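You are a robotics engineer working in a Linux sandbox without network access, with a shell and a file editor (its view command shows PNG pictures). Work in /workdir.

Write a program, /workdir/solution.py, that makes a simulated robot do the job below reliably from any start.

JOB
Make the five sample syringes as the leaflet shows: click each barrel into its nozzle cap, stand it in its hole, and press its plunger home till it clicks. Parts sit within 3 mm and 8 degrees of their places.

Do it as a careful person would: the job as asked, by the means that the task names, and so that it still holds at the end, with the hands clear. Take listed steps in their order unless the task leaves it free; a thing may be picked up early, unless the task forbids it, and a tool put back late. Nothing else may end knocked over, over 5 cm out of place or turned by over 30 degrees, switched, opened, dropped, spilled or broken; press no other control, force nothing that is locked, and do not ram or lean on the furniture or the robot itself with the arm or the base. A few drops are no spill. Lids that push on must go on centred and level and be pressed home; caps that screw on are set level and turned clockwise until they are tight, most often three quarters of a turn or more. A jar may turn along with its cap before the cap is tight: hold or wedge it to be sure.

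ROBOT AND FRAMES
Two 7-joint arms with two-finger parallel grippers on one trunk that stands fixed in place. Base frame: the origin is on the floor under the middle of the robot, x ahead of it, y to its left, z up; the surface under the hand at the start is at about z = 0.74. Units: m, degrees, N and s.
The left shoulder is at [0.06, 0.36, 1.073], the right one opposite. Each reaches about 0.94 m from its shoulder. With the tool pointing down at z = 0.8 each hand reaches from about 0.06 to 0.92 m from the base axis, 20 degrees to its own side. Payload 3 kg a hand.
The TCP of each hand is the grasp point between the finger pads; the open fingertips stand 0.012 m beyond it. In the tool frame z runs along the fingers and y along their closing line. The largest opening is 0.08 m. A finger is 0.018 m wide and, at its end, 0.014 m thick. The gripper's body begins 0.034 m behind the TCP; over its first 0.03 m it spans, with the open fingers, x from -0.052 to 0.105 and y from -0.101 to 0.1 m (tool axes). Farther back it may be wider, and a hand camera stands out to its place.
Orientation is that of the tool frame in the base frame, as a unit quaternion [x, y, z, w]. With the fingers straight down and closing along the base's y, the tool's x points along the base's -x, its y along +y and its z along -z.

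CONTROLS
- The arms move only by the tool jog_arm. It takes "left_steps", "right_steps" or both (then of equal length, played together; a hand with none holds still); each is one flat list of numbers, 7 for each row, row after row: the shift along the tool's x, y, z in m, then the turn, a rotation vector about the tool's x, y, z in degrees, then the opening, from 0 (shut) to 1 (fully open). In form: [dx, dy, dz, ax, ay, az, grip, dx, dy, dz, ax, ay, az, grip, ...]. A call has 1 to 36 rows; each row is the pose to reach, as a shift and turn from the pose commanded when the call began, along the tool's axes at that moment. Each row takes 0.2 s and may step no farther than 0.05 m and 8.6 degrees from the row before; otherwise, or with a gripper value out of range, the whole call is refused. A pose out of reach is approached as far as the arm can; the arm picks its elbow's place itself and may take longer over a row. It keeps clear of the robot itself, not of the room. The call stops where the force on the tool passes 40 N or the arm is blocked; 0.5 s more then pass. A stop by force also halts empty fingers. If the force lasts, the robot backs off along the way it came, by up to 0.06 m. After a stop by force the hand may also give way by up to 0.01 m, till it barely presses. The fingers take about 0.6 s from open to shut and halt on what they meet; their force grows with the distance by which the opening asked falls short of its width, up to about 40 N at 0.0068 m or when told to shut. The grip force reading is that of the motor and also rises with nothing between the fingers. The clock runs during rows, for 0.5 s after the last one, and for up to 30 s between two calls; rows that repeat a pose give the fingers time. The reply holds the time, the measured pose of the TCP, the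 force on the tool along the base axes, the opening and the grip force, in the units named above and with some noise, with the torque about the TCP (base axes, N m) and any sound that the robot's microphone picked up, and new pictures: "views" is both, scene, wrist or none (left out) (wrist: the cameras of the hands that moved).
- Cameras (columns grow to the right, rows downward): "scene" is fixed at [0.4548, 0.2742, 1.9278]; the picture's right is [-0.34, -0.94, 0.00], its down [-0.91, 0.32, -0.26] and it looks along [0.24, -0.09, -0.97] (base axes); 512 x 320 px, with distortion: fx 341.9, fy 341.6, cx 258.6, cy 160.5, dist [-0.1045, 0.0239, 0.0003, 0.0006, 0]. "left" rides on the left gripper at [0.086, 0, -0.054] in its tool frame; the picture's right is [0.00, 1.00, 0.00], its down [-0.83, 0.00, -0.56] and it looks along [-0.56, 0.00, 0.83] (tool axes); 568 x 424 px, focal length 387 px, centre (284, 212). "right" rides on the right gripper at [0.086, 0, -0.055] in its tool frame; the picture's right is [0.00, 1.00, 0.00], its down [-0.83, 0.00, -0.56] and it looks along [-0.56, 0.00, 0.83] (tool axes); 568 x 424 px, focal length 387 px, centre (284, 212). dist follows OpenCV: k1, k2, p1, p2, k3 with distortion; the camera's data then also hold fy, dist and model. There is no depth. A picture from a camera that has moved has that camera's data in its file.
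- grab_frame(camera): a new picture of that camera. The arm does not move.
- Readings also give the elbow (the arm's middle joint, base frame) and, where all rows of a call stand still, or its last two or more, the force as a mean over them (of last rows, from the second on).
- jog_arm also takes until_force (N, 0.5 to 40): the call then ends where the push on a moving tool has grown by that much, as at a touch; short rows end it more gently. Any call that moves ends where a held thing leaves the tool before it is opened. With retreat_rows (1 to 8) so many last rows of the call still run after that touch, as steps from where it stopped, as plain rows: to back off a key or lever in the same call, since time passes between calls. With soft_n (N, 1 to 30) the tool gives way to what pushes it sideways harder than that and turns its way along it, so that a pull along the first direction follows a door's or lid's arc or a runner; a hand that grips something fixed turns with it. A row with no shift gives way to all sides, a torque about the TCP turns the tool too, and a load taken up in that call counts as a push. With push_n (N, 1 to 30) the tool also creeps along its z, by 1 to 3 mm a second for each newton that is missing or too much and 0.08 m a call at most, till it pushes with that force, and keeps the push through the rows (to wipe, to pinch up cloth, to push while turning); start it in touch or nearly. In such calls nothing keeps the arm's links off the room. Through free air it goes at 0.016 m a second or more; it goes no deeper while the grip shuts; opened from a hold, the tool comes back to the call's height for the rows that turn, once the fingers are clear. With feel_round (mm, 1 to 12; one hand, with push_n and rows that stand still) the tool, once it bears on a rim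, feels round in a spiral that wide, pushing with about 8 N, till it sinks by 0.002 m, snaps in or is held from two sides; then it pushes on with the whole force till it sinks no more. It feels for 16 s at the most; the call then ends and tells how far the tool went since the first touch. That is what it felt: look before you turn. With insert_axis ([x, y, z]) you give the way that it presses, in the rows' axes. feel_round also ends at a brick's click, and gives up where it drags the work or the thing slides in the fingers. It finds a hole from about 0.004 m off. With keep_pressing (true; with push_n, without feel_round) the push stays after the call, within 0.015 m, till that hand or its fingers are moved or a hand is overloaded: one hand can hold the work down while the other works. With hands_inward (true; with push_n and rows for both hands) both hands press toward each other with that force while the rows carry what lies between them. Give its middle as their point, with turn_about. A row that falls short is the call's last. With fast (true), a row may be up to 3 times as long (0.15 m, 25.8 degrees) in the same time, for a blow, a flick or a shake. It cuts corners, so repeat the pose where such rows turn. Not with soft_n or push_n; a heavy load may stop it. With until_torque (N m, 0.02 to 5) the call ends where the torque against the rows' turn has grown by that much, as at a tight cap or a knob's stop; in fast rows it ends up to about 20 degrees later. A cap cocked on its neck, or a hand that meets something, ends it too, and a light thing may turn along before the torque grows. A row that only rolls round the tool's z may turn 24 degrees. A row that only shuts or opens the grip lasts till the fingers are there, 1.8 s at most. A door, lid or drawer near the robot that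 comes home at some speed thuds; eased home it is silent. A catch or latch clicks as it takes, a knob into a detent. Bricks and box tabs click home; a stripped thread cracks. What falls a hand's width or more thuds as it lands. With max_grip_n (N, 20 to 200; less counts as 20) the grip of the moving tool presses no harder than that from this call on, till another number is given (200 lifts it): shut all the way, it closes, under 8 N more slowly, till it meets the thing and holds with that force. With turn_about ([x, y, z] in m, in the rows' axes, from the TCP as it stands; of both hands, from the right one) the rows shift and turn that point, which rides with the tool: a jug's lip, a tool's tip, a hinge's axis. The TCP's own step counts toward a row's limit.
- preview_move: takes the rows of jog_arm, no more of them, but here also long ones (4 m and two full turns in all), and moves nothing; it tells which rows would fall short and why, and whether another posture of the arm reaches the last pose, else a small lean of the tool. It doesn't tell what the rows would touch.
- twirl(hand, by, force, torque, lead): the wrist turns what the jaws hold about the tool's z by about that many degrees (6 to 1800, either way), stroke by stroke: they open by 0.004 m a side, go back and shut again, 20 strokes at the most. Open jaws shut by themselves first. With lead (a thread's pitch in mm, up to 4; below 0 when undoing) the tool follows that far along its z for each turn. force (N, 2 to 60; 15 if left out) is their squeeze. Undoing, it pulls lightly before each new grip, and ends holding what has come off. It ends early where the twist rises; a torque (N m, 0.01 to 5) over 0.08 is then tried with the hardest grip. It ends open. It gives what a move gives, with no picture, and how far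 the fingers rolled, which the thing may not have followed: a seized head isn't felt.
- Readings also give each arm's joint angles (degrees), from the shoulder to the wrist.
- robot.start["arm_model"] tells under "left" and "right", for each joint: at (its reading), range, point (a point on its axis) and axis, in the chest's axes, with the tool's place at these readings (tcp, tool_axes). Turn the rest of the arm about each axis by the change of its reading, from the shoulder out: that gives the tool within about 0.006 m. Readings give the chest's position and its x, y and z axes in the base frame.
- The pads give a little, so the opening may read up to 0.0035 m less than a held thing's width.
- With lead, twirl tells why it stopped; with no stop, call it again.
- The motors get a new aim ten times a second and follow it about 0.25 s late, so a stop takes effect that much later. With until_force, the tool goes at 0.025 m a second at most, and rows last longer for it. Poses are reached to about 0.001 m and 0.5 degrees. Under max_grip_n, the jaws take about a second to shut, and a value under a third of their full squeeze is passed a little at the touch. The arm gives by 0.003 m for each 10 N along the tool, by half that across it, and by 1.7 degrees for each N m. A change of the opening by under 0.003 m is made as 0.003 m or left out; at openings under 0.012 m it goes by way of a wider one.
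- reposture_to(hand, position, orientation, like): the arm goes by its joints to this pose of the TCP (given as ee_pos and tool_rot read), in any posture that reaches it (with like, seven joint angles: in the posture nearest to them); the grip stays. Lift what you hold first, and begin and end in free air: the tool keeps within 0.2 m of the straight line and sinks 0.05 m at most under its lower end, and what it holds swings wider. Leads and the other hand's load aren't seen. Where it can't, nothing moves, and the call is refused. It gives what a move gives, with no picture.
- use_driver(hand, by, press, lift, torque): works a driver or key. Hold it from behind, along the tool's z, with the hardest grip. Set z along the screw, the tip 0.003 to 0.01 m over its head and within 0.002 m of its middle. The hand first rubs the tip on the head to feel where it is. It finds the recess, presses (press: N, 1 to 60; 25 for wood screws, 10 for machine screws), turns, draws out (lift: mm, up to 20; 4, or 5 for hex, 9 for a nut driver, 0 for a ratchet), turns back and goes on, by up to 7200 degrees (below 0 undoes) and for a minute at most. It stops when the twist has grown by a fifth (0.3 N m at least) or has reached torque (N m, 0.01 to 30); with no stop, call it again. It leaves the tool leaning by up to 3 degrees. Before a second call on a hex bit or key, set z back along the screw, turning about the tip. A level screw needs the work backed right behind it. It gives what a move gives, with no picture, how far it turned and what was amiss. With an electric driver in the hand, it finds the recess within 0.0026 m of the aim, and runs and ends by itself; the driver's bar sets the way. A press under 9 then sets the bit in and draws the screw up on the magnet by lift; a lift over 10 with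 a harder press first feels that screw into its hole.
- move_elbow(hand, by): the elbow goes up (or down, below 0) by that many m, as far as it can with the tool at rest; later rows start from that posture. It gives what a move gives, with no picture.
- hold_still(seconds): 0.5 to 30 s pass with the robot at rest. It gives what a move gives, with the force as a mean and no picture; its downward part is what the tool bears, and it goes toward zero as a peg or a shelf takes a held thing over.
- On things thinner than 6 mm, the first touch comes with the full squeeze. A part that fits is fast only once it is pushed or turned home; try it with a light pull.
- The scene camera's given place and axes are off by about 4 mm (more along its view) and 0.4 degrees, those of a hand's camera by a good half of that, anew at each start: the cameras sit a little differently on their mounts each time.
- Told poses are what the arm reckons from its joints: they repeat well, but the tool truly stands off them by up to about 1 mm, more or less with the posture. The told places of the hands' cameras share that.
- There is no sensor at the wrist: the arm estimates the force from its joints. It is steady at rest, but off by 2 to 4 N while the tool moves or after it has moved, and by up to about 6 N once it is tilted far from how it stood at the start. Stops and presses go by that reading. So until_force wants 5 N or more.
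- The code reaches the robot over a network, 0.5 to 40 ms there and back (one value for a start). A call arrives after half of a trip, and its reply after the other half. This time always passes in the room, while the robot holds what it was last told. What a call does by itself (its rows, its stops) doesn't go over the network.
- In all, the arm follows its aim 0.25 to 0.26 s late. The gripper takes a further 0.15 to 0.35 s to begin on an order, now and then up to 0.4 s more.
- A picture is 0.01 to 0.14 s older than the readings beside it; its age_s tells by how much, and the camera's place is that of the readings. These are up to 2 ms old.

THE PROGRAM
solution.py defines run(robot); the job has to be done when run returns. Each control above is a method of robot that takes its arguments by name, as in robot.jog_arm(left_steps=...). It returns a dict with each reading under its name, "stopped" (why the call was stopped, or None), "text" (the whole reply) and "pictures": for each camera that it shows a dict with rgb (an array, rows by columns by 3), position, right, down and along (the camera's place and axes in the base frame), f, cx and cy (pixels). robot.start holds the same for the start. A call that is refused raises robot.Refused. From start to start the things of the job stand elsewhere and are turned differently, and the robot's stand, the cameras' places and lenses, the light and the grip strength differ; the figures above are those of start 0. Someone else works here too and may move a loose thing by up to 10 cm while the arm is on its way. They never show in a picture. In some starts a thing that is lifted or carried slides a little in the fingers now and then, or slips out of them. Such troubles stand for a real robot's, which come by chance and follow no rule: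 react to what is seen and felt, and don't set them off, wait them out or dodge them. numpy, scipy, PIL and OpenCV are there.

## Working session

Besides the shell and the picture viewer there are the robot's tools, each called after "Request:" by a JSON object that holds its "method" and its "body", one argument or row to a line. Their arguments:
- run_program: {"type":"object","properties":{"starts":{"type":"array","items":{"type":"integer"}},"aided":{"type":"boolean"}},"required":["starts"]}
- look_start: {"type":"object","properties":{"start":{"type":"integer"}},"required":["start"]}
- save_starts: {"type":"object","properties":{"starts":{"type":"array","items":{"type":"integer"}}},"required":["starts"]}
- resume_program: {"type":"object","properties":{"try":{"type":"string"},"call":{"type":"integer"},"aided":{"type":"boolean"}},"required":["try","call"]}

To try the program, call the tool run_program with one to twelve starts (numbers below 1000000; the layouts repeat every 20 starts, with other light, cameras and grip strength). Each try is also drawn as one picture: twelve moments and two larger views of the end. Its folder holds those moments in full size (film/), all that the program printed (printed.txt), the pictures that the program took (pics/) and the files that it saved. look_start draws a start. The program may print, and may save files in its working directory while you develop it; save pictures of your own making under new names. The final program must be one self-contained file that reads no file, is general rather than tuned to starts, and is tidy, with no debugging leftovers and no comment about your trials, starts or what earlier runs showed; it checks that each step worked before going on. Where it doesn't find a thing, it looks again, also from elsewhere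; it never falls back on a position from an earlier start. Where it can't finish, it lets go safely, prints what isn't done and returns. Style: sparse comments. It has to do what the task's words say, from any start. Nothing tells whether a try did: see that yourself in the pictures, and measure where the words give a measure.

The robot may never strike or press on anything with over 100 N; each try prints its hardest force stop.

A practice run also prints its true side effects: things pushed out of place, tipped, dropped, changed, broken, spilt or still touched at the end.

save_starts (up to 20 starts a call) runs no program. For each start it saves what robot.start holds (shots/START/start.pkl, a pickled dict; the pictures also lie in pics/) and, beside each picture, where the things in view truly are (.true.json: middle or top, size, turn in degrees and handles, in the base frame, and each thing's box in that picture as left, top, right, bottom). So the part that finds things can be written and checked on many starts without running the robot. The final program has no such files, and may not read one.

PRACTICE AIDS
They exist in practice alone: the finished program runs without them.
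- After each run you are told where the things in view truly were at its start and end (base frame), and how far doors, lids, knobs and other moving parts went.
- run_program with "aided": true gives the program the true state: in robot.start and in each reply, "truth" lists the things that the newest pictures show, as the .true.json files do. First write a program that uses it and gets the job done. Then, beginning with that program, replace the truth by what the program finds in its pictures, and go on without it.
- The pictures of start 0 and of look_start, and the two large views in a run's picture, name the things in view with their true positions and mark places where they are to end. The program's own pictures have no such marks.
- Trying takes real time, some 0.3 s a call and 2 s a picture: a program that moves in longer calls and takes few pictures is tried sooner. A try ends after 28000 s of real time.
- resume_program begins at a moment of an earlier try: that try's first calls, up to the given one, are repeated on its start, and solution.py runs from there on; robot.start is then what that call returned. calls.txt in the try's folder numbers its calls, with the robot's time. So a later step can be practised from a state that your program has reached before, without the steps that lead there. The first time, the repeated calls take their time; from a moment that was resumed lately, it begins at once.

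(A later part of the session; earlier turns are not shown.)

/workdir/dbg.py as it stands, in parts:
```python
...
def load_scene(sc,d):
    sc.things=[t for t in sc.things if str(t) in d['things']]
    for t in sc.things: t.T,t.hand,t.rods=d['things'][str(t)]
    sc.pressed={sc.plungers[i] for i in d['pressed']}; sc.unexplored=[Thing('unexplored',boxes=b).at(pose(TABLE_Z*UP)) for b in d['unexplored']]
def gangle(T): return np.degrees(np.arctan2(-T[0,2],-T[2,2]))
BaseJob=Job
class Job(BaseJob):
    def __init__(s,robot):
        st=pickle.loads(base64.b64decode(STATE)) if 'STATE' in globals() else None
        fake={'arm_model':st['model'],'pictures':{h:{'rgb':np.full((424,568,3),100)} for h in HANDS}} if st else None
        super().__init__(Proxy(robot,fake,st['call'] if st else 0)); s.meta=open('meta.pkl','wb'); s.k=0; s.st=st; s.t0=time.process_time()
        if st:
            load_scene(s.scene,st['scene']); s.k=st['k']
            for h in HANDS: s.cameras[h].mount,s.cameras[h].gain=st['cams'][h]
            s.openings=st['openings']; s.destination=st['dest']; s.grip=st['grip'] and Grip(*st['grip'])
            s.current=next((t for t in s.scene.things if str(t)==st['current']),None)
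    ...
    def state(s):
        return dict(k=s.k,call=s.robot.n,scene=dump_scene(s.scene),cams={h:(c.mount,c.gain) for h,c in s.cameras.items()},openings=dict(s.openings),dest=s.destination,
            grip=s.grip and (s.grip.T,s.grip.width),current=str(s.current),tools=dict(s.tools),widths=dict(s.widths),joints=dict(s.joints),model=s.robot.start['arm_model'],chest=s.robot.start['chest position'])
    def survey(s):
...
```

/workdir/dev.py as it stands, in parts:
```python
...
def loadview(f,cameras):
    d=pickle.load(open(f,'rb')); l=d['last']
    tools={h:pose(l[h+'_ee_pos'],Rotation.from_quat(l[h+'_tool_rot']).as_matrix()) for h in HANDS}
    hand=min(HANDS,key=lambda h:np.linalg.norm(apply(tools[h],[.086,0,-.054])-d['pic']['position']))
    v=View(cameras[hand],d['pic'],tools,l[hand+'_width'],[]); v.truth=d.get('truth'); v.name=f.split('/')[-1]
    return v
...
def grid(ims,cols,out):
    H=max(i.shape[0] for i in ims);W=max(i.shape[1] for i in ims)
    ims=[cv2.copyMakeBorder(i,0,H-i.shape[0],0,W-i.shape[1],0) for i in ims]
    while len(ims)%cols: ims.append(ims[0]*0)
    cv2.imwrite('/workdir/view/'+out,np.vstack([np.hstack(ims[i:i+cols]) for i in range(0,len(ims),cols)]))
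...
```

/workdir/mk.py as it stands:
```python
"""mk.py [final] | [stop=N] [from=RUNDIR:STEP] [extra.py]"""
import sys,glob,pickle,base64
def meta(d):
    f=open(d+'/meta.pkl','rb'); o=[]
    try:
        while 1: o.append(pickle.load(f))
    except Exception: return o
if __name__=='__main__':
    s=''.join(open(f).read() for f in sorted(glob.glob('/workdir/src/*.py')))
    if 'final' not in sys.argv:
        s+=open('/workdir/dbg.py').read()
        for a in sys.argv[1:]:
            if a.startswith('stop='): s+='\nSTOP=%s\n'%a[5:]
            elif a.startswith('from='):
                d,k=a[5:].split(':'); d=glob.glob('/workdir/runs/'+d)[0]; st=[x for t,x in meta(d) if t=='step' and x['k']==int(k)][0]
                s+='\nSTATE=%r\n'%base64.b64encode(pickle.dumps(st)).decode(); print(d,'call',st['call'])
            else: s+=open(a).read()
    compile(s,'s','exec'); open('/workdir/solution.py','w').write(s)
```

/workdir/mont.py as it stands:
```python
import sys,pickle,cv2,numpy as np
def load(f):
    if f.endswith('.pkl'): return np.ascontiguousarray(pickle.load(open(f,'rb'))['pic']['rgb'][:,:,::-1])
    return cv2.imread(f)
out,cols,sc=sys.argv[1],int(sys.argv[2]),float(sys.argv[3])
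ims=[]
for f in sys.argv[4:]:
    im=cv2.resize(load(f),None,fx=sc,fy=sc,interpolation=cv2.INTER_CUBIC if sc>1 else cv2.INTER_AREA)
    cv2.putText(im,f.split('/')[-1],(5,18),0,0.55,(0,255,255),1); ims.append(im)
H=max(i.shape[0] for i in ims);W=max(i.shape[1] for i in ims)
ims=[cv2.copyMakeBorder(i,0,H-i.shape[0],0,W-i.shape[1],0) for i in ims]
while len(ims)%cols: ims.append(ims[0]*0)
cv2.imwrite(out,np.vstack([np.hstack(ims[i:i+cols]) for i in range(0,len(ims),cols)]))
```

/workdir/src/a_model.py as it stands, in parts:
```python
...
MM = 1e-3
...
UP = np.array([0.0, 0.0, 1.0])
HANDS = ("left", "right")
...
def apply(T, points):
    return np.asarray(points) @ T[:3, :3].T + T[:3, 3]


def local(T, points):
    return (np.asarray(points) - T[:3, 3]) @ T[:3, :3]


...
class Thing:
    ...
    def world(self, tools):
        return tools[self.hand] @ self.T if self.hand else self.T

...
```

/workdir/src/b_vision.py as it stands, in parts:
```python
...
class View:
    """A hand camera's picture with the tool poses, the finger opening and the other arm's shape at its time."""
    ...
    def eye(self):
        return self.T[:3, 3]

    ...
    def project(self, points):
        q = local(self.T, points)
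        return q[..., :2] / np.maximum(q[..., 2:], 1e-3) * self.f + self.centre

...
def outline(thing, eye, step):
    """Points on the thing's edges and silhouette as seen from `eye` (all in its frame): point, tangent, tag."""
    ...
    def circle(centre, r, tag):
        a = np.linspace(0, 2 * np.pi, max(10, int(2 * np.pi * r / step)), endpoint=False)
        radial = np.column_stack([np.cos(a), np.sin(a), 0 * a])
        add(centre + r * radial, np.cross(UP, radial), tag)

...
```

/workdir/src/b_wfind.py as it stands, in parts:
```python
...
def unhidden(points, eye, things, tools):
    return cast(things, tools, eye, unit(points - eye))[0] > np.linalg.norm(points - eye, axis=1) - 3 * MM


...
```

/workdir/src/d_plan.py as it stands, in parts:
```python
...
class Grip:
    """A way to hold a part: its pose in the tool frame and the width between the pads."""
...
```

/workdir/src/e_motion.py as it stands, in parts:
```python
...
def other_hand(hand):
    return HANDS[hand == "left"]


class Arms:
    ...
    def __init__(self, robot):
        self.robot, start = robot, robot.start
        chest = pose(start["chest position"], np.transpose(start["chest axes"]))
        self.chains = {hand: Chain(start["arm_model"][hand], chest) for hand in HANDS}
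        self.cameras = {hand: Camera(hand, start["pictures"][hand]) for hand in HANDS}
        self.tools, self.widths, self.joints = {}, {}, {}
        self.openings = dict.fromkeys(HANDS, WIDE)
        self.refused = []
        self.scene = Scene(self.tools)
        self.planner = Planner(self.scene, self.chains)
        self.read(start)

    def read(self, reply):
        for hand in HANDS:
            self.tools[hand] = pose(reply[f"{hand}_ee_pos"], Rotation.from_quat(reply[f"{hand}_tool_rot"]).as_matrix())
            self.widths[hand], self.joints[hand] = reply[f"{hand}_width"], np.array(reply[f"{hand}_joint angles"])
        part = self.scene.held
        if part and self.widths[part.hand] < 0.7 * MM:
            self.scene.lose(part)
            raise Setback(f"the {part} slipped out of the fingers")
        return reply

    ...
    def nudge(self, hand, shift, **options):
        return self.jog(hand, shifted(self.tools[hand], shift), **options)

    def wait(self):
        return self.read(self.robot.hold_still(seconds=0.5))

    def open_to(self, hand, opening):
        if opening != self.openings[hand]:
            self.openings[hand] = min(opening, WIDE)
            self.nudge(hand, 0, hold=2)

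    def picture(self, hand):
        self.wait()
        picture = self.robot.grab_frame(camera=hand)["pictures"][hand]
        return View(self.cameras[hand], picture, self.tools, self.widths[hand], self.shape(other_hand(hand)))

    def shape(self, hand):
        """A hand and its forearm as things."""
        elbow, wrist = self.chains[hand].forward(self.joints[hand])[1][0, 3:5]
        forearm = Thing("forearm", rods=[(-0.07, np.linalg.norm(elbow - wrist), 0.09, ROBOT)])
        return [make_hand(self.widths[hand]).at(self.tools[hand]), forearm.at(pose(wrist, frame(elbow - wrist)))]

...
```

```bash
cd /workdir
grep -v '^      ' runs/011_start0/log.txt | cut -c1-170 | sed -n '/STEP 8 /,$p' | grep -v -e STEP -e aligned -e 'push 22 snap' | head -70
```

```text
  hold 60 ml barrel q 0.96 foot [ 2.03 -0.12 -1.56] ang 0.7 y 0.1
  hold 60 ml barrel q 0.88 foot [ 1.86 -0.13 -1.4 ] ang 0.6 y 0.1
  line 60 ml barrel 60 ml cap [39, 40, 41] [316. 356.] [78. 81.] corr [-1.62 -0.18  0.47] foot [ 1.8  -0.13 -1.35] target [ 708.86 -101.6   740.48] [ 0. -0.]
  hold 60 ml barrel q 0.95 foot [ 1.94 -0.08 -1.48] ang 0.6 y 0.0
  hold 60 ml barrel q 0.85 foot [ 1.91 -0.09 -1.46] ang 0.7 y 0.0
  line 60 ml barrel rack [44, 45, 46] [378. 423.] [287. 307.] corr [-1.05  0.81  0.05] foot [ 1.8  -0.09 -1.37] target [779.35 100.72 740.97] [ 0. -0.]
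  inserted 60 ml barrel -0.0005 0.0007
  standing ('60 ml barrel', array([105., 108.]), array([-0.16, -0.37, -0.46]))
  plan 3.2 30 ml barrel left 77 [0.62 0.47 0.76] 
  hold 30 ml barrel q 0.85 foot [-8.27  0.41 -3.82] ang 0.6 y -0.4
  hold 30 ml barrel q 0.72 foot [ 0.99  0.41 -1.48] ang 0.4 y -0.3
  line 30 ml barrel 30 ml cap [52, 53, 54] [356. 372.] [64. 76.] corr [ 0.12 -0.82  9.66] foot [ 1.02  0.4  -1.48] target [668.57 370.87 740.07] [-0.  0.]
  hold 30 ml barrel q 0.69 foot [ 0.8   0.3  -1.32] ang 0.3 y -0.2
  line 30 ml barrel 30 ml cap [55, 56, 57] [367. 386.] [88. 90.] corr [-0.02  0.08  0.06] foot [ 0.8   0.3  -1.31] target [668.62 370.79 740.31] [-0.  0.]
  hold 30 ml barrel q 0.57 foot [ 1.68  0.32 -1.84] ang 0.4 y -0.2
  hold 30 ml barrel q 0.64 foot [ 1.55  0.29 -1.56] ang 0.2 y -0.2
  line 30 ml barrel rack [60, 61, 62] [254. 305.] [336. 370.] corr [-0.    0.68 -1.15] foot [ 1.45  0.29 -1.57] target [779.55 101.29 739.98] [ 0. -0.]
  inserted 30 ml barrel -0.0003 0.005
  standing ('30 ml barrel', array([ 95., 100.]), array([ 0.3 , -0.92,  0.6 ]))
  plan 6.5 20 ml barrel left pinch [0.87 0.47 0.75] [0.68 0.44]
  plan 1.0 20 ml barrel left 37 [0.63 0.47 0.75] 
  hold 20 ml barrel q 0.83 foot [-0.71  0.6   0.69] ang -1.7 y -0.4
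  hold 20 ml barrel q 0.89 foot [-0.22  0.6   0.47] ang -0.7 y -0.4
  line 20 ml barrel 20 ml cap [71, 72] [222. 253.] [89. 93.] corr [-0.    0.17  0.84] foot [ 0.8   0.61 -0.19] target [592.29 132.22 740.67] [ 0. -0.]
  hold 20 ml barrel q 0.86 foot [0.38 0.27 0.07] ang 0.2 y -0.2
  hold 20 ml barrel q 0.85 foot [-0.23  0.2   0.47] ang -0.1 y -0.1
  line 20 ml barrel rack [75, 76, 77] [287. 332.] [431. 500.] corr [ 1.22 -0.77  0.41] foot [0.42 0.19 0.04] target [780.55 101.13 740.37] [ 0. -0.]
  inserted 20 ml barrel 0.0006 0.0
  standing ('20 ml barrel', array([101., 102.]), array([ 0.02,  0.04, -0.17]))
  SETBACK there is no way to take the 10 ml barrel
  SETBACK there is no way to take the 10 ml barrel
  SETBACK there is no way to take the 10 ml barrel
  plan 1.4 60 ml plunger right 20 [ 0.72 -0.02  0.81] 
  hold 60 ml plunger q 0.62 foot [ 0.73 -0.29 -4.27] ang 0.4 y 0.1
  hold 60 ml plunger q 0.60 foot [ 0.01 -0.31 -0.36] ang -0.1 y 0.1
  line 60 ml plunger 60 ml barrel [85, 86] [62. 80.] [196. 200.] corr [-2.26 -1.45  4.51] foot [ 0.1  -0.27 -0.06] target [779.46  -7.96 759.3 ] [-0.12  0.05]
  hold 60 ml plunger q 0.63 foot [ 0.09 -0.27 -0.36] ang 0.6 y 0.1
  line 60 ml plunger 60 ml barrel [87, 88] [67. 80.] [202. 206.] corr [ 0.14  0.34 -0.91] foot [ 0.3  -0.22 -1.15] target [779.34  -7.78 759.35] [-0.14  0.06]
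  inserted 60 ml plunger 0.0002 0.0214
  push 22 None
  push 32 None
  pressed 60 ml plunger False -0.0163
  SETBACK the 60 ml plunger did not click home
  plan 1.2 30 ml plunger right 35 [ 0.79 -0.36  0.8 ] 
  hold 30 ml plunger q 0.66 foot [-0.11 -0.38 -1.18] ang 0.3 y 0.2
  hold 30 ml plunger q 0.60 foot [-0.36 -0.31 -0.27] ang -0.0 y 0.1
  line 30 ml plunger 30 ml barrel [136, 137] [66. 88.] [126. 133.] corr [0.39 0.51 0.67] foot [-0.19 -0.26 -1.02] target [779.64  45.65 759.15] [-0.09  0.37]
  inserted 30 ml plunger 0.0001 0.0234
  pressed 30 ml plunger True -0.0003
  SETBACK there is no way to take the 5 ml plunger
  SETBACK there is no way to take the 5 ml plunger
  SETBACK there is no way to take the 5 ml plunger
  standing ('30 ml barrel', array([119., 123.]), array([-0.21, -0.37,  0.79])) ('30 ml plunger', array([35., 38.]), array([-0.05,  0.04,  0.52]))
```

```bash
cd /workdir && grep -B9 -A22 'inserted 60 ml plunger' runs/011_start0/log.txt | cut -c1-150; grep -B9 -A22 'inserted 10 ml plunger' runs/011_start14/log.txt | cut -c1-150
```

```text
      c499 jog r [ 777.4   -8.9 1017. ] F [0.4, 0.2, 2.6] w 0.0252   
      c500 jog r [ 777.9   -7.7 1015.9] F [1.2, 0.6, 3.0] w 0.0252   
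      c501 jog r [ 777.3   -8.8 1016.5] F [1.9, 1.2, 2.3] w 0.0252   
      c502 jog r [ 777.4   -8.8 1015.4] F [2.1, 0.3, 2.1] w 0.0252   
  aligned [ 0.36 -0.4   1.2 ] [-0.16  0.1 ]
      c503 jog r [777.5  -8.9 975.1] F [1.2, 1.0, 3.3] w 0.0252 11  
      c504 jog r [776.9  -8.3 935.5] F [-0.1, 0.9, 2.3] w 0.0252 11  
      c505 jog r [778.   -8.8 923. ] F [-0.2, 0.0, 2.5] w 0.0252 11  
      c506 jog r [776.8  -8.9 915.5] F [-0.7, -0.3, 1.7] w 0.0252 11  
  inserted 60 ml plunger 0.0002 0.0214
      c507 jog r [776.8  -8.9 915.4] F [-0.7, -0.5, 1.7] w 0.0434   
      c508 jog r [776.7  -8.8 930.2] F [-0.9, 0.2, 0.4] w 0.0434   
      c509 jog r [776.9  -8.  972.7] F [0.3, 0.7, 1.8] w 0.0434   
STEP 23 call 509 clock 778.9 cpu 96 held None
      c510 rep l [ 419.9  419.5 1099.7] F [0.5, -0.7, -0.7] w 0.0798   
      c511 rep r [783.8  -5.6 979.8] F [-1.6, -0.3, 1.5] w 0.0434   
      c512 jog r [783.9  -5.7 979.6] F [-1.5, -0.3, 1.5] w 0.0255   
      c513 jog r [783.4  -5.3 940.4] F [-0.2, 0.5, 2.9] w 0.0255 11  
      c514 jog r [783.4  -5.4 926.9] F [-0.7, 0.5, 2.9] w 0.0255 11  
      c515 jog r [783.9  -5.6 908. ] F [-0.5, -0.7, 10.3] w 0.0255 22  
  push 22 None
      c517 jog r [785.2  -4.7 908.5] F [-2.2, -1.8, 7.5] w 0.0255 32  stopped in row 18 (right hand): the force on the tool changed by as much as was 
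  push 32 None
  pressed 60 ml plunger False -0.0163
      c519 jog r [785.7  -4.3 920.8] F [-0.4, 0.5, 0.4] w 0.0255   
      c520 jog r [785.5  -4.4 952.5] F [0.7, -0.3, 3.3] w 0.0255   
  SETBACK the 60 ml plunger did not click home
STEP 24 call 520 clock 800.9 cpu 97 held None
      c521 rep r [ 419.6 -419.8 1100.1] F [1.5, 0.4, 1.6] w 0.0249  pop, thud 
      c522 rep l [ 646.1   79.7 1049.1] F [-1.7, 0.4, -2.4] w 0.0798  thud 
      pic 89 left
      c525 rep l [ 813.    67.8 1047.5] F [-1.3, 2.8, -2.6] w 0.0798   
  line 10 ml plunger 10 ml barrel [118, 119] [47. 66.] [112. 132.] corr [-0.64 -1.28  0.9 ] foot [ 0.21 -0.03  0.38] target [779.62 153.27 758.18] [-0
      c736 jog r [777.9 151.6 956.5] F [1.2, 0.4, 0.6] w 0.0124   
      c737 jog r [778.  151.6 953.9] F [1.1, 2.4, 1.2] w 0.0124   
      c738 jog r [777.9 151.7 951.7] F [-0.7, 1.3, -0.9] w 0.0124   
      c739 jog r [778.  151.5 950.9] F [-0.9, 1.9, 0.9] w 0.0124   
  aligned [-0.05  0.22  1.69] [ 0.05 -0.14]
      c740 jog r [777.9 150.5 911.7] F [0.5, 0.6, 1.2] w 0.0124 11  
      c741 jog r [778.8 151.6 895.1] F [0.6, 0.2, -0.1] w 0.0124 11  
      c742 jog r [777.  151.5 887.6] F [3.2, 1.5, -1.1] w 0.0124 11  
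  inserted 10 ml plunger 0.0001 0.0256
      c743 jog r [777.4 151.6 887. ] F [1.8, 1.7, -0.4] w 0.0306   
      c744 jog r [777.2 151.7 901.7] F [1.3, 1.8, -1.1] w 0.0306   
      c745 jog r [777.2 151.5 946.4] F [2.4, 1.8, -1.1] w 0.0306   
STEP 40 call 745 clock 1089.8 cpu 124 held None
      c746 rep r [ 419.9 -420.  1099.1] F [2.3, -0.8, 0.1] w 0.0306   
      c747 rep l [784.6 154.4 952.3] F [0.7, 0.7, -1.9] w 0.08   
      c748 jog l [783.8 154.1 952.4] F [0.9, 0.7, -1.7] w 0.0   
      c749 jog l [784.3 154.1 912.3] F [-1.1, -1.4, -2.6] w 0.0 11  
      c750 jog l [783.7 154.4 904.4] F [-1.3, -0.2, -1.3] w 0.0 11  
      c751 jog l [784.5 153.7 895.5] F [0.0, 0.3, -0.4] w 0.0 11  
      c752 jog l [784.3 154.  875.5] F [0.2, 1.1, 4.9] w 0.0 22  
  push 22 None
      c754 jog l [789.4 153.2 875.8] F [-2.5, 0.2, 1.1] w 0.0 32  stopped in row 18 (left hand): the force on the tool changed by as much as was asked
  push 32 None
  pressed 10 ml plunger False -0.0168
      c756 jog l [788.7 152.8 887.8] F [-1.9, -0.3, -4.0] w 0.0   
      c757 jog l [789.6 153.6 925.8] F [-2.5, -0.2, -3.3] w 0.0   
  SETBACK the 10 ml plunger did not click home
STEP 41 call 757 clock 1115.0 cpu 124 held None
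      c758 rep l [ 646.4   79.5 1049.1] F [1.0, 1.3, -1.2] w 0.0   
      c759 jog l [ 645.9   79.7 1049.2] F [1.8, 0.2, -0.4] w 0.0796   
      pic 120 left
```

```bash
cd /workdir && cat > x1.py <<'E'
def run(robot):
    j=Job(robot); j.openings['right']=0
    for t in j.scene.things:
        if t.hand: t.T,t.hand=t.world(j.tools),None
    def pic():
        j.picture('right'); j.picture('left'); print(j.widths,j.tools['right'][:3,3]*1e3,[(t['centre'],t['tilt'],t['yaw']) for t in j.robot.truth if t['size'][2]>.13 and t['size'][0]<.05])
    j.nudge('left',UP*.04)
    pic(); j.open_to('right',.0434); pic(); j.nudge('right',UP*.015,step=.005); pic(); j.nudge('right',UP*.04,step=.012); pic(); j.open_to('right',.06); pic()
E
python mk.py 'from=011_start0:22' x1.py; sed -n '503,510p' runs/011_start0/calls.txt
```

```text
/workdir/runs/011_start0 call 481
503 769.0 s jog_arm
504 771.3 s jog_arm
505 772.4 s jog_arm
506 773.9 s jog_arm
507 775.4 s jog_arm
508 776.8 s jog_arm
509 778.9 s jog_arm
510 782.0 s reposture_to
```

Request:
{"method": "resume_program", "body": {
  "try": "011_start0",
  "call": 506,
  "aided": true
}}

```text
start 0: the program ran to its end; ended at 791 s after 25 calls; force stops 0; side effects: none; picture: runs/012_start0/film.png
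truly, at the start (base frame, m): nozzle cap middle [0.841, 0.318, 0.753], turned -96.0 degrees; nozzle cap middle [0.879, 0.041, 0.753], turned 27.0 degrees; nozzle cap middle [0.592, 0.132, 0.753], turned 88.0 degrees; nozzle cap middle [0.668, 0.371, 0.753], turned 27.0 degrees; nozzle cap middle [0.71, -0.102, 0.753], turned -105.0 degrees; five millilitre barrel middle [0.716, 0.069, 0.749], turned -3.0 degrees; plunger middle [0.715, -0.141, 0.779], turned -133.0 degrees; ten millilitre barrel middle [0.653, 0.678, 0.751], turned 54.0 degrees; plunger middle [0.812, -0.274, 0.8], turned -108.0 degrees; twenty millilitre barrel middle [0.865, 0.469, 0.753], turned -158.0 degrees; plunger middle [0.606, -0.224, 0.795], turned 99.0 degrees; thirty millilitre barrel middle [0.62, 0.473, 0.755], turned -124.0 degrees; plunger middle [0.793, -0.363, 0.799], turned -126.0 degrees; sixty millilitre barrel middle [0.672, 0.616, 0.757], turned -114.0 degrees; plunger middle [0.724, -0.016, 0.808], turned 155.0 degrees; barrel holder middle [0.73, 0.435, 0.758], turned -90.0 degrees
truly, at the end (base frame, m): five millilitre barrel middle [0.78, 0.207, 0.797], turned -156.0 degrees; plunger middle [0.715, -0.141, 0.779], turned -133.0 degrees; ten millilitre barrel middle [0.653, 0.678, 0.751], turned 54.0 degrees; plunger middle [0.812, -0.274, 0.8], turned -108.0 degrees; twenty millilitre barrel middle [0.78, 0.1, 0.813], turned -179.0 degrees; plunger middle [0.606, -0.224, 0.795], turned 99.0 degrees; thirty millilitre barrel middle [0.78, 0.046, 0.817], turned -139.0 degrees; plunger middle [0.793, -0.363, 0.799], turned -126.0 degrees; sixty millilitre barrel middle [0.78, -0.008, 0.826], turned -76.0 degrees; plunger middle [0.78, -0.008, 0.843], turned 149.0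 degrees; cap holder middle [0.65, 0.1, 0.749], turned -90.0 degrees; plunger holder middle [0.846, -0.171, 0.757], turned -108.0 degrees; leaflet middle [1.075, -0.003, 0.873], turned -87.0 degrees; barrel holder middle [0.73, 0.435, 0.758], turned -90.0 degrees
{'left': 0.0798, 'right': 0.0252} [776.6  -8.8 915.2] [([0.779, -0.008, 0.826], 1, -76.0), ([0.778, -0.008, 0.862], 1, 156.0)]
{'left': 0.0798, 'right': 0.0434} [776.6  -8.8 915.1] [([0.779, -0.007, 0.826], 2, -74.0), ([0.778, -0.006, 0.86], 2, 160.0)]
{'left': 0.0798, 'right': 0.0434} [776.8  -8.8 930. ] [([0.779, -0.007, 0.826], 2, -74.0), ([0.778, -0.006, 0.875], 2, 160.0)]
{'left': 0.0798, 'right': 0.0434} [776.8  -8.7 970.3] [([0.779, -0.007, 0.826], 1, -74.0), ([0.778, -0.005, 0.915], 1, 160.0)]
{'left': 0.0798, 'right': 0.0602} [776.8  -8.7 970.3] [([0.78, -0.008, 0.826], 0, -76.0), ([0.78, -0.008, 0.843], 0, 149.0)]
```

```bash
cd /workdir; ls runs/012_start0/pics/*.png; python mont.py a.png 2 1.2 $(ls runs/012_start0/pics/*.png | sed -n '3,4p;7,8p'); ls a.png view/a.png
```

```text
runs/012_start0/pics/558_right.png
runs/012_start0/pics/560_left.png
runs/012_start0/pics/563_right.png
runs/012_start0/pics/565_left.png
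runs/012_start0/pics/568_right.png
runs/012_start0/pics/570_left.png
runs/012_start0/pics/573_right.png
runs/012_start0/pics/575_left.png
runs/012_start0/pics/578_right.png
runs/012_start0/pics/580_left.png
a.png
view/a.png
```

View /workdir/view/a.png

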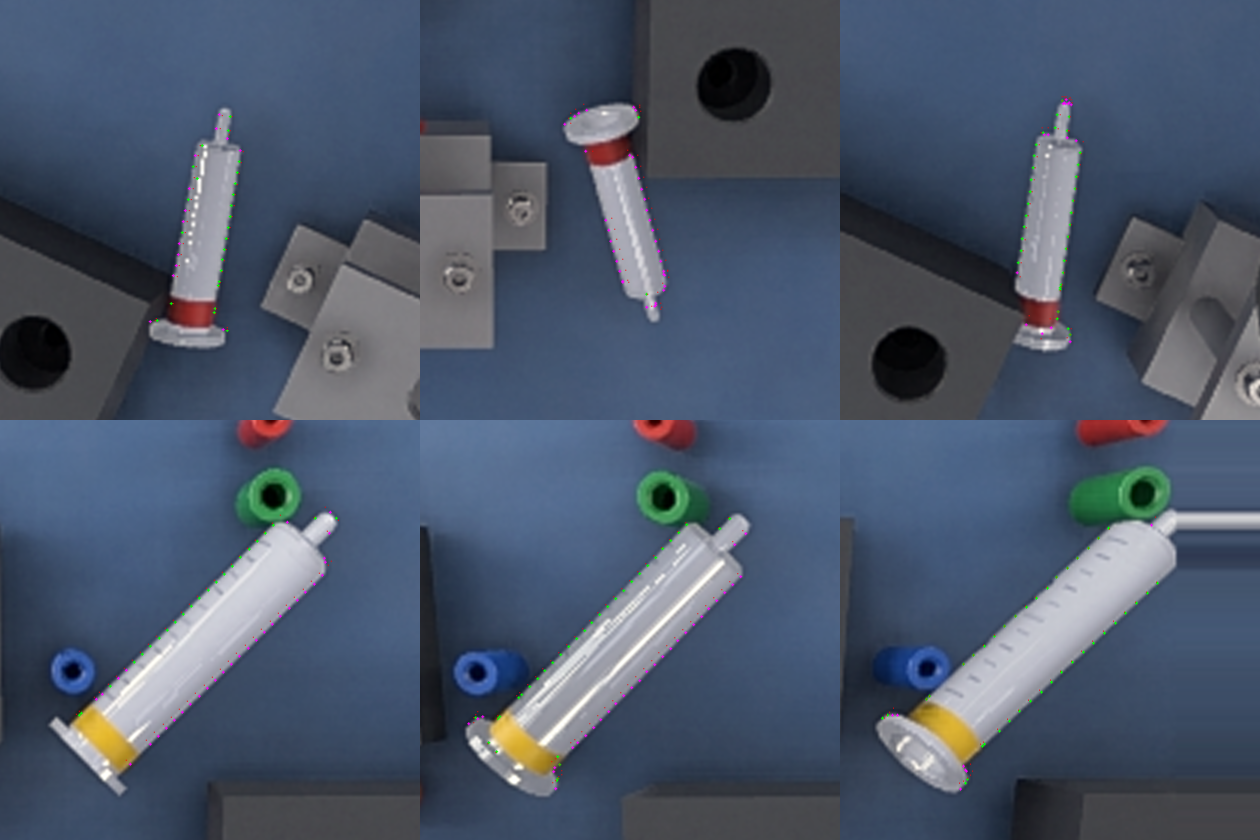

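View /workdir/a.png

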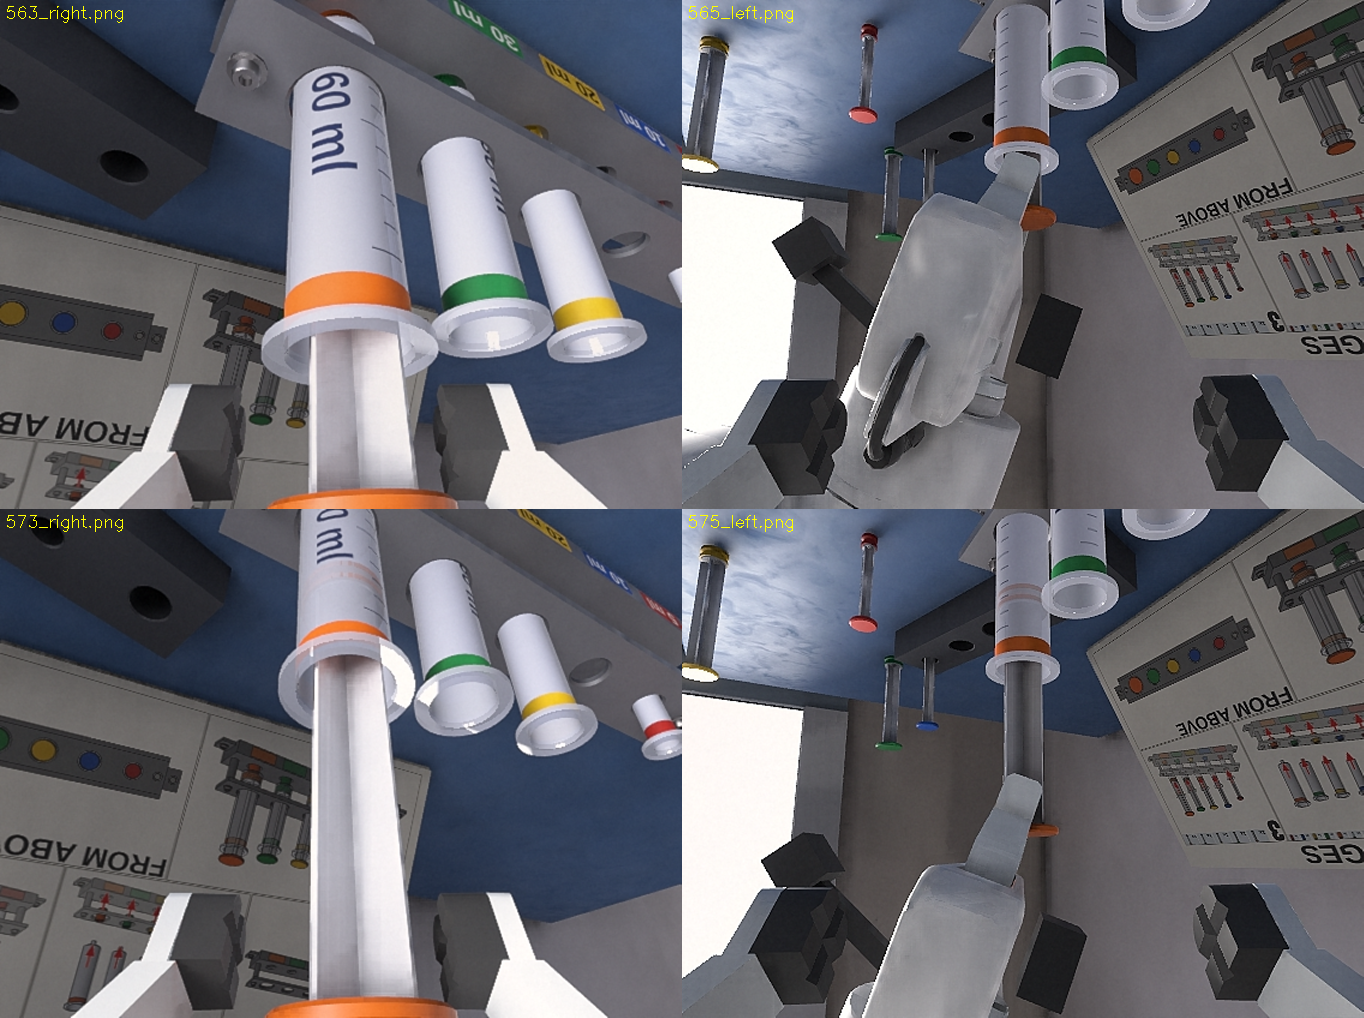

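```bash
cd /workdir && rm a.png; grep -B14 -A3 'met the rim' runs/011_start4/log.txt | cut -c1-200; echo ----; grep -m1 -B24 'did not stay' runs/011_start4/log.txt | cut -c1-200; echo ---; grep -m1 -B12 -A12 'passed its limit' runs/011_start4/log.txt | cut -c1-170; echo; grep -c REFUSED runs/011*/log.txt
```

```text
      c139 rep r [ 491.2  -20.  1044.8] F [2.0, 0.8, -0.3] w 0.08   
      c140 rep r [717.  -27.8 929. ] F [0.1, 1.4, 0.2] w 0.08   
      pic 31 right
  hold 60 ml barrel q 0.76 foot [ 0.63  0.01 -0.89] ang 0.3 y -0.0
  line 60 ml barrel 60 ml cap [29, 30, 31] [332. 398.] [87. 91.] corr [-0.57  0.72 -0.24] foot [ 0.59  0.01 -0.85] target [675.85 124.15 739.82] [0. 0.]
      c143 jog l [675.8 125.9 891.1] F [2.0, 1.2, 2.6] w 0.0297   
      c144 jog l [674.5 126.5 889. ] F [1.8, 0.7, 2.7] w 0.0297   
      c145 jog l [675.5 125.7 886.8] F [2.2, 1.2, 2.4] w 0.0297   
      c146 jog l [675.4 126.8 886.7] F [2.0, 0.5, 1.7] w 0.0297   
      c147 jog l [675.7 126.  886. ] F [1.6, 0.5, 2.0] w 0.0297   
      c148 jog l [674.9 125.6 886. ] F [1.8, 0.9, 1.6] w 0.0297   
  aligned [-1.17 -1.67  1.61] [0.35 0.54]
      c149 jog l [674.8 125.1 884.5] F [2.6, 1.8, 3.1] w 0.0297 6  stopped in row 3 (left hand): the force on the tool changed by as much as was asked; the commanded pose now li
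      c151 jog l [675.  125.6 884.3] F [2.6, 1.1, 3.9] w 0.0297 6  stopped in row 2 (left hand): the force on the tool changed by as much as was asked; the commanded pose now li
  SETBACK the nozzle of the 60 ml barrel met the rim of its cap
STEP 9 call 152 clock 234.4 cpu 37 held 60 ml barrel
      c153 rep r [ 419.6 -420.  1099.9] F [1.8, -0.2, 0.7] w 0.08   
      c154 jog l [674.8 126.1 898.5] F [1.7, 1.0, 2.2] w 0.0297   
----
      c509 jog l [679.9 308.9 885.4] F [1.2, 2.0, 1.6] w 0.0245 8  
      c510 jog l [678.9 307.5 876. ] F [1.5, 0.8, 2.9] w 0.0244 8  
      pic 88 left
      c513 rep r [445.8  17.7 979.7] F [-0.6, 0.2, -1.2] w 0.08   
      c514 rep r [533.2 306.8 846.5] F [0.0, 1.3, -0.7] w 0.08   
      pic 89 right
  hold 30 ml barrel q 0.05 foot [-0.41 -0.12 -5.27] ang 2.2 y 0.0
  line 30 ml barrel 30 ml cap [88, 89] [  8. 309.] [86. 90.] corr [-0.55 -1.6  -1.64] foot [ 0.36  0.18 -2.04] target [678.59 305.76 739.77] [0. 0.]
      c517 jog l [678.8 306.8 872.4] F [0.6, 0.7, 2.6] w 0.0244   
      c518 jog l [679.  306.9 870.4] F [0.9, 0.3, 2.1] w 0.0244   
      c519 jog l [678.6 305.9 867.7] F [2.3, 0.7, 1.5] w 0.0244   
      c520 jog l [678.2 306.9 867.8] F [1.8, 1.1, 0.9] w 0.0244   
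      c521 jog l [679.1 307.2 866.9] F [1.3, 2.0, 1.2] w 0.0244   
      c522 jog l [678.5 305.8 866.7] F [2.2, 1.7, 1.3] w 0.0244   
  aligned [-0.14 -1.02  1.25] [-0.04  0.12]
      c523 jog l [678.5 305.9 862.9] F [2.3, 0.7, 1.5] w 0.0244 6  
      c524 jog l [679.1 306.1 832.6] F [0.3, -0.5, 2.9] w 0.0244 22  
  push 22 None
      c526 jog l [678.9 306.2 799. ] F [2.5, 0.9, 3.6] w 0.0244 32  
  push 32 None
      c528 jog l [678.7 306.2 814.1] F [-0.1, 0.7, 1.5] w 0.0244   
      c529 jog l [678.5 306.  893.3] F [2.4, -0.7, 0.7] w 0.0244   
      c530 rep r [490.2 304.7 925.1] F [-0.8, 1.5, -1.9] w 0.08   
      pic 90 right
  SETBACK the 30 ml cap did not stay on the nozzle
---
      c584 jog l [677.6 308.5 798.1] F [0.6, 1.4, 1.2] w 0.0244 32  
  push 32 None
      c586 jog l [677.3 309.  813.6] F [1.6, 1.0, 0.4] w 0.0244   
      c587 jog l [676.8 309.2 893.2] F [1.1, 1.9, -0.9] w 0.0244   
      c588 rep r [583.1 142.2 925.3] F [-1.1, 1.8, -1.6] w 0.08   
      pic 98 right
  SETBACK the 30 ml cap did not stay on the nozzle
STEP 28 call 590 clock 885.2 cpu 103 held 30 ml barrel
      pic 99 left
  hold 30 ml barrel q 0.09 foot [-44.46   0.78   3.17] ang -25.2 y -0.3
      c593 rep r [ 419.6 -420.4 1100. ] F [0.6, 1.1, 0.3] w 0.08   
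      c594 rep l [637.4 477.  892.9] F [2.9, 1.6, 4.1] w 0.0243   
      c595 rep l [638.  486.5 821.8] F [1.5, 1.6, 1.9] w 0.0242   stopped (left hand): the force on the tool passed its limit at 40 N (the readings are from after the sto
  SETBACK stopped (left hand): the force on the tool passed its limit at 40 N (the readings are from after the stop); the commanded pose is now the measured one
STEP 29 call 596 clock 899.3 cpu 106 held 30 ml barrel
      pic 100 left
  hold 30 ml barrel q 0.12 foot [-55.66  -1.24  13.47] ang -29.7 y 0.4
      c599 rep l [638.5 541.6 806.4] F [2.8, 0.6, 3.4] w 0.0   stopped (left hand): the held thing left the tool; the commanded pose is now the measured one
  SETBACK the 30 ml barrel slipped out of the fingers
STEP 30 call 599 clock 903.5 cpu 108 held None
      c600 jog l [638.4 540.9 821. ] F [3.9, 1.4, 1.8] w 0.0   
      c601 jog l [638.6 541.2 846. ] F [2.9, 2.1, 2.6] w 0.0   
      c602 rep l [ 595.7  399.6 1049.6] F [-0.3, -0.3, -0.4] w 0.0   
      c603 jog l [ 595.8  399.8 1049.1] F [-0.1, -0.3, -0.1] w 0.08   
      pic 101 left

runs/011_start0/log.txt:0
runs/011_start14/log.txt:0
runs/011_start2/log.txt:0
runs/011_start4/log.txt:0
runs/011_start6/log.txt:0
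runs/011_start7/log.txt:1
```

```bash
cd /workdir && cat >> dev.py <<'E'
from mk import meta
exec(open('/workdir/dbg.py').read().split('BaseJob=Job')[0])
class Run:
    def __init__(s,d):
        s.d=glob.glob('/workdir/runs/'+d)[0]; M=meta(s.d); s.V=[x for t,x in M if t=='view']; s.S={x['k']:x for t,x in M if t=='step'}
        s.P=[p for p in sorted(glob.glob(s.d+'/pics/*.png'),key=lambda p:int(p.split('/')[-1].split('_')[0])) if '/000_' not in p]
    def job(s,st):
        class R: Refused=KeyError
        R.start={'chest position':st['chest'],'chest axes':np.eye(3),'arm_model':st['model'],'pictures':{h:{'rgb':np.full((424,568,3),100)} for h in HANDS}}
        for h in HANDS: R.start.update({h+'_ee_pos':st['tools'][h][:3,3],h+'_tool_rot':Rotation.from_matrix(st['tools'][h][:3,:3]).as_quat(),h+'_width':st['widths'][h],h+'_joint angles':st['joints'][h]})
        j=Job(R); load_scene(j.scene,st['scene']); j.grip=st['grip'] and Grip(*st['grip']); j.destination=st['dest']
        for h in HANDS: j.cameras[h].mount,j.cameras[h].gain=st['cams'][h]
        j.by={str(t):t for t in j.scene.things}; return j
    def step(s,k): return s.job(s.S[k])
    def at(s,n): return s.job(s.V[n])
    def view(s,n):
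        st=s.V[n]; j=s.job(st); h=st['hand']
        v=View(j.cameras[h],dict(rgb=cv2.imread(s.P[n])[...,::-1],f=st['f'],cx=st['c'][0],cy=st['c'][1]),j.tools,j.widths[h],j.shape(other_hand(h))); v.truth=st['truth']; v.n=n; return v
def overlay(v,things,S=1):
    im=cv2.resize(v.rgb[:,:,::-1].astype(np.uint8),None,fx=S,fy=S,interpolation=cv2.INTER_CUBIC)
    for t in things:
        T=t.world(v.tools); p=apply(T,outline(t,local(T,v.eye),.002)[0]); p=p[unhidden(p,v.eye,things,v.tools)]
        for a in v.project(p):
            if abs(a).max()<2000: cv2.circle(im,tuple(((a+.5)*S).astype(int).tolist()),0 if S<1.5 else 1,(255,0,255),-1)
    cv2.putText(im,str(v.n),(4,16),0,.55,(0,255,255),1); return im
E
cat > sv.py <<'E'
from dev import *
import sys
o=[]
for a in sys.argv[1:]:
    if '_' in a: R=Run(a)
    else: o.append(overlay(R.view(int(a)),R.at(int(a)).scene.known))
grid(o,2 if len(o)<5 else 3,'a.png')
E
grep -B42 -m1 'c509' runs/011_start4/log.txt | cut -c1-150 | grep -v jog; python sv.py 011_start4 86 87 88 89
```

```text
      pic 81 left
      c472 rep r [549.4  59.8 940.7] F [-0.3, 1.1, -1.9] w 0.08   
      pic 82 right
  hold 5 ml barrel q 0.63 foot [ 0.33 -0.02  0.14] ang -1.1 y 0.1
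  line 5 ml barrel rack [81, 82] [144. 219.] [304. 326.] corr [0.05 0.92 0.05] foot [ 0.32 -0.02  0.17] target [729.9    0.67 739.75] [-0.  0.]
  aligned [0.12 0.19 1.66] [0.29 0.17]
  inserted 5 ml barrel 0.0002 0.005
      c484 rep r [557.3  45.8 955.4] F [-0.5, 2.1, -2.2] w 0.08   
      pic 83 right
  standing ('5 ml barrel', array([68., 79.]), array([0.2 , 0.23, 1.  ]))
STEP 24 call 486 clock 724.1 cpu 85 held None
  plan 2.8 30 ml barrel left 37 [0.63 0.51 0.76] 
      c487 rep r [ 420.1 -420.1 1100.1] F [0.0, 1.0, -2.0] w 0.08   
      c488 rep l [701.  344.2 909.5] F [1.2, -1.0, -1.5] w 0.0307   
      pic 84 left
      c492 rep l [626.1 484.7 914.6] F [-1.2, 0.3, 0.7] w 0.08   
      pic 85 left
      c495 rep l [624.2 552.5 841. ] F [1.9, 0.1, 2.9] w 0.08   
      c496 rep l [624.2 552.9 801.7] F [1.0, 0.1, 2.7] w 0.08   
      pic 86 left
STEP 25 call 503 clock 749.1 cpu 87 held 30 ml barrel
      c505 rep l [624.2 551.9 849.2] F [0.8, -0.1, 0.6] w 0.0248   
      c506 rep l [678.9 307.7 897.6] F [-0.3, 0.8, 0.7] w 0.0245   
      pic 87 left
  hold 30 ml barrel q 0.05 foot [ 2.1  -0.18 -1.6 ] ang 0.9 y 0.0
```

View /workdir/view/a.png

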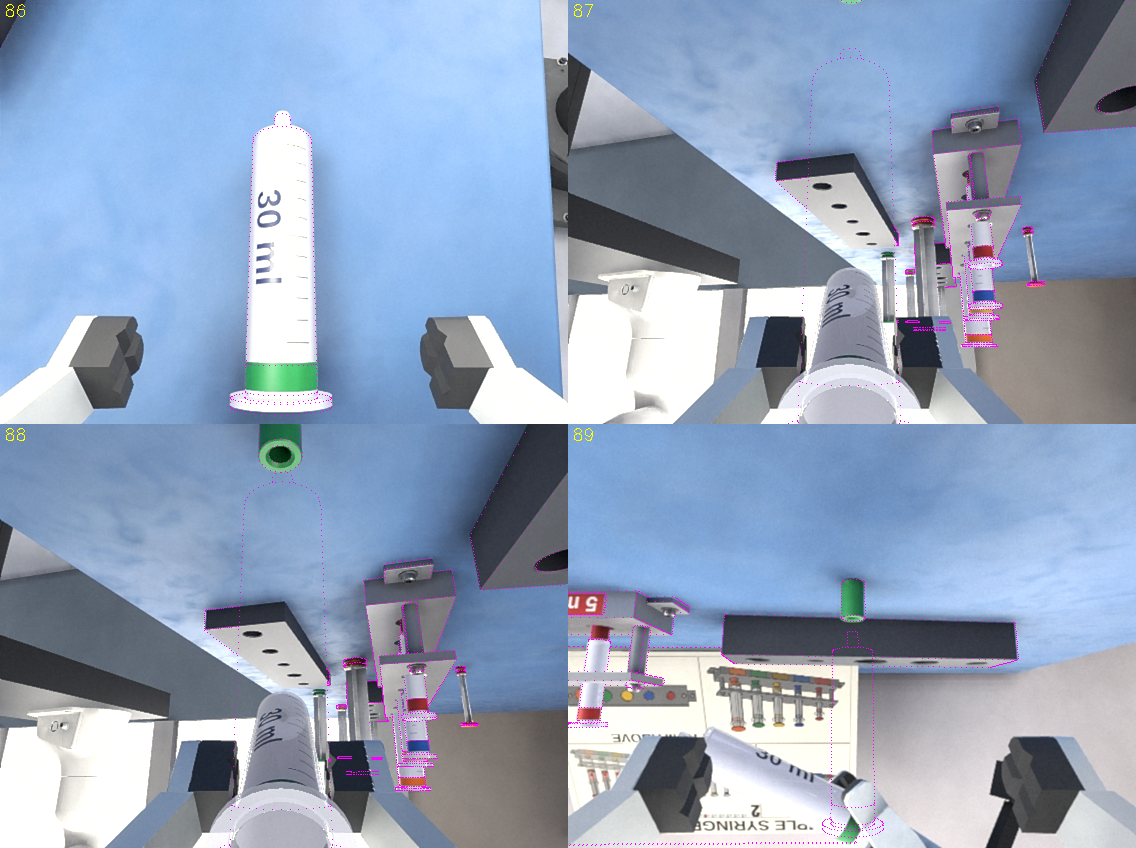

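```bash
cd /workdir && cat > x1.py <<'E'
def run(robot):
    j=Job(robot); j.openings['right']=0; h='right'
    for t in j.scene.things:
        if t.hand: t.T,t.hand=t.world(j.tools),None
    j.open_to(h,.07); j.nudge(h,UP*.1); j.wait(); j.wait()
    for h in HANDS:
      tip=local(j.tools[h],j.tools[h][:3,3]-UP*.115); T0=j.tools[h].copy(); p0=apply(T0,tip)
      def P(): return str(((apply(j.tools[h],tip)-p0)*1e3).round(1))
      for d in ([0,0,-3],[0,0,-3],[.5,0,-1],[-.5,0,-1],[0,.5,0],[0,.5,0],[0,-.5,0],[0,-.3,0],[0,0,0],[0,0,-10]):
        p0=p0+np.array(d)*MM; j.nudge(h,np.array(d)*MM,step=.004,hold=1); o=[P()]
        for k in range(3): j.wait(); o.append(P())
        print(h[0],d,*o)
E
python mk.py 'from=011_start0:22' x1.py
```

```text
/workdir/runs/011_start0 call 481
```

Request:
{"method": "resume_program", "body": {
  "try": "011_start0",
  "call": 506,
  "aided": true
}}

```text
start 0: the program ran to its end; ended at 859 s after 84 calls; force stops 0; side effects: none; picture: runs/013_start0/film.png
truly, at the start (base frame, m): nozzle cap middle [0.841, 0.318, 0.753], turned -96.0 degrees; nozzle cap middle [0.879, 0.041, 0.753], turned 27.0 degrees; nozzle cap middle [0.592, 0.132, 0.753], turned 88.0 degrees; nozzle cap middle [0.668, 0.371, 0.753], turned 27.0 degrees; nozzle cap middle [0.71, -0.102, 0.753], turned -105.0 degrees; five millilitre barrel middle [0.716, 0.069, 0.749], turned -3.0 degrees; plunger middle [0.715, -0.141, 0.779], turned -133.0 degrees; ten millilitre barrel middle [0.653, 0.678, 0.751], turned 54.0 degrees; plunger middle [0.812, -0.274, 0.8], turned -108.0 degrees; twenty millilitre barrel middle [0.865, 0.469, 0.753], turned -158.0 degrees; plunger middle [0.606, -0.224, 0.795], turned 99.0 degrees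; thirty millilitre barrel middle [0.62, 0.473, 0.755], turned -124.0 degrees; plunger middle [0.793, -0.363, 0.799], turned -126.0 degrees; sixty millilitre barrel middle [0.672, 0.616, 0.757], turned -114.0 degrees; plunger middle [0.724, -0.016, 0.808], turned 155.0 degrees; barrel holder middle [0.73, 0.435, 0.758], turned -90.0 degrees
truly, at the end (base frame, m): nozzle cap middle [0.879, 0.041, 0.753], turned 27.0 degrees; nozzle cap middle [0.78, -0.008, 0.757], turned -120.0 degrees; five millilitre barrel middle [0.78, 0.207, 0.797], turned -156.0 degrees; plunger middle [0.715, -0.141, 0.779], turned -133.0 degrees; ten millilitre barrel middle [0.653, 0.678, 0.751], turned 54.0 degrees; plunger middle [0.812, -0.274, 0.8], turned -108.0 degrees; twenty millilitre barrel middle [0.78, 0.1, 0.813], turned -179.0 degrees; plunger middle [0.606, -0.224, 0.795], turned 99.0 degrees; thirty millilitre barrel middle [0.78, 0.046, 0.817], turned -139.0 degrees; plunger middle [0.793, -0.363, 0.799], turned -126.0 degrees; sixty millilitre barrel middle [0.78, -0.008, 0.826], turned -74.0 degrees; plunger middle [0.78, -0.008, 0.843], turned 149.0 degrees; cap holder middle [0.65, 0.1, 0.749], turned -90.0 degrees; plunger holder middle [0.846, -0.171, 0.757], turned -108.0 degrees; leaflet middle [1.075, -0.003, 0.873], turned -87.0 degrees; barrel holder middle [0.73, 0.435, 0.758], turned -90.0 degrees
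l [0, 0, -3] [-0.   0.5 -0.5] [ 0.1  0.2 -0.5] [ 0.1  0.2 -0.5] [ 0.1  0.2 -0.5]
l [0, 0, -3] [-0.2  0.1 -0.6] [-0.2  0.1 -0.6] [-0.2  0.1 -0.6] [-0.1 -0.1 -0.6]
l [0.5, 0, -1] [-0.6  0.1 -0.5] [-0.6  0.2 -0.5] [-0.6  0.1 -0.5] [-0.7  0.3 -0.5]
l [-0.5, 0, -1] [-0.2  0.  -0.5] [-0.2  0.  -0.5] [-0.4  0.3 -0.5] [-0.3  0.2 -0.5]
l [0, 0.5, 0] [-0.5 -0.4 -0.5] [-0.2 -0.5 -0.5] [-0.3 -0.3 -0.5] [-0.3 -0.3 -0.5]
l [0, 0.5, 0] [ 0.3  0.2 -0.5] [ 0.3 -0.1 -0.5] [ 0.3  0.  -0.5] [ 0.3 -0.1 -0.5]
l [0, -0.5, 0] [ 0.3  0.5 -0.5] [ 0.3  0.5 -0.5] [ 0.3  0.5 -0.5] [ 0.3  0.5 -0.5]
l [0, -0.3, 0] [-0.1  0.2 -0.5] [-0.   0.1 -0.5] [-0.1  0.  -0.5] [-0.1  0.  -0.5]
l [0, 0, 0] [-0.1  0.  -0.5] [-0.   0.1 -0.5] [ 0.1 -0.1 -0.5] [ 0.1 -0.1 -0.5]
l [0, 0, -10] [-0.2 -0.2 -1.2] [-0.3 -0.3 -1.1] [-0.3 -0.3 -1.1] [-0.3 -0.3 -1.1]
r [0, 0, -3] [0.2 0.5 0.3] [0.2 0.4 0.3] [0.2 0.4 0.3] [0.2 0.4 0.3]
r [0, 0, -3] [0.2 0.1 0.1] [0.2 0.1 0.2] [0.2 0.1 0.2] [0.2 0.1 0.2]
r [0.5, 0, -1] [-0.3  0.4  0.3] [-0.3  0.4  0.4] [-0.3  0.4  0.4] [-0.3  0.4  0.4]
r [-0.5, 0, -1] [0.2 0.1 0.2] [0.2 0.1 0.3] [0.2 0.1 0.3] [0.2 0.1 0.3]
r [0, 0.5, 0] [ 0.2 -0.4  0.3] [ 0.2 -0.4  0.3] [ 0.2 -0.4  0.3] [ 0.2 -0.4  0.3]
r [0, 0.5, 0] [ 0.2 -0.9  0.3] [ 0.2 -0.9  0.3] [ 0.2 -0.9  0.3] [ 0.2 -0.9  0.3]
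r [0, -0.5, 0] [ 0.2 -0.4  0.3] [ 0.2 -0.4  0.3] [ 0.2 -0.4  0.3] [ 0.2 -0.4  0.3]
r [0, -0.3, 0] [ 0.2 -0.1  0.3] [ 0.2 -0.1  0.3] [ 0.2 -0.1  0.3] [ 0.2 -0.1  0.3]
r [0, 0, 0] [ 0.2 -0.1  0.3] [ 0.2 -0.1  0.3] [ 0.2 -0.1  0.3] [ 0.2 -0.1  0.3]
r [0, 0, -10] [ 0.1 -0.1 -0.1] [ 0.1 -0.1  0.2] [ 0.1 -0.1  0.1] [ 0.1 -0.1  0.1]
```

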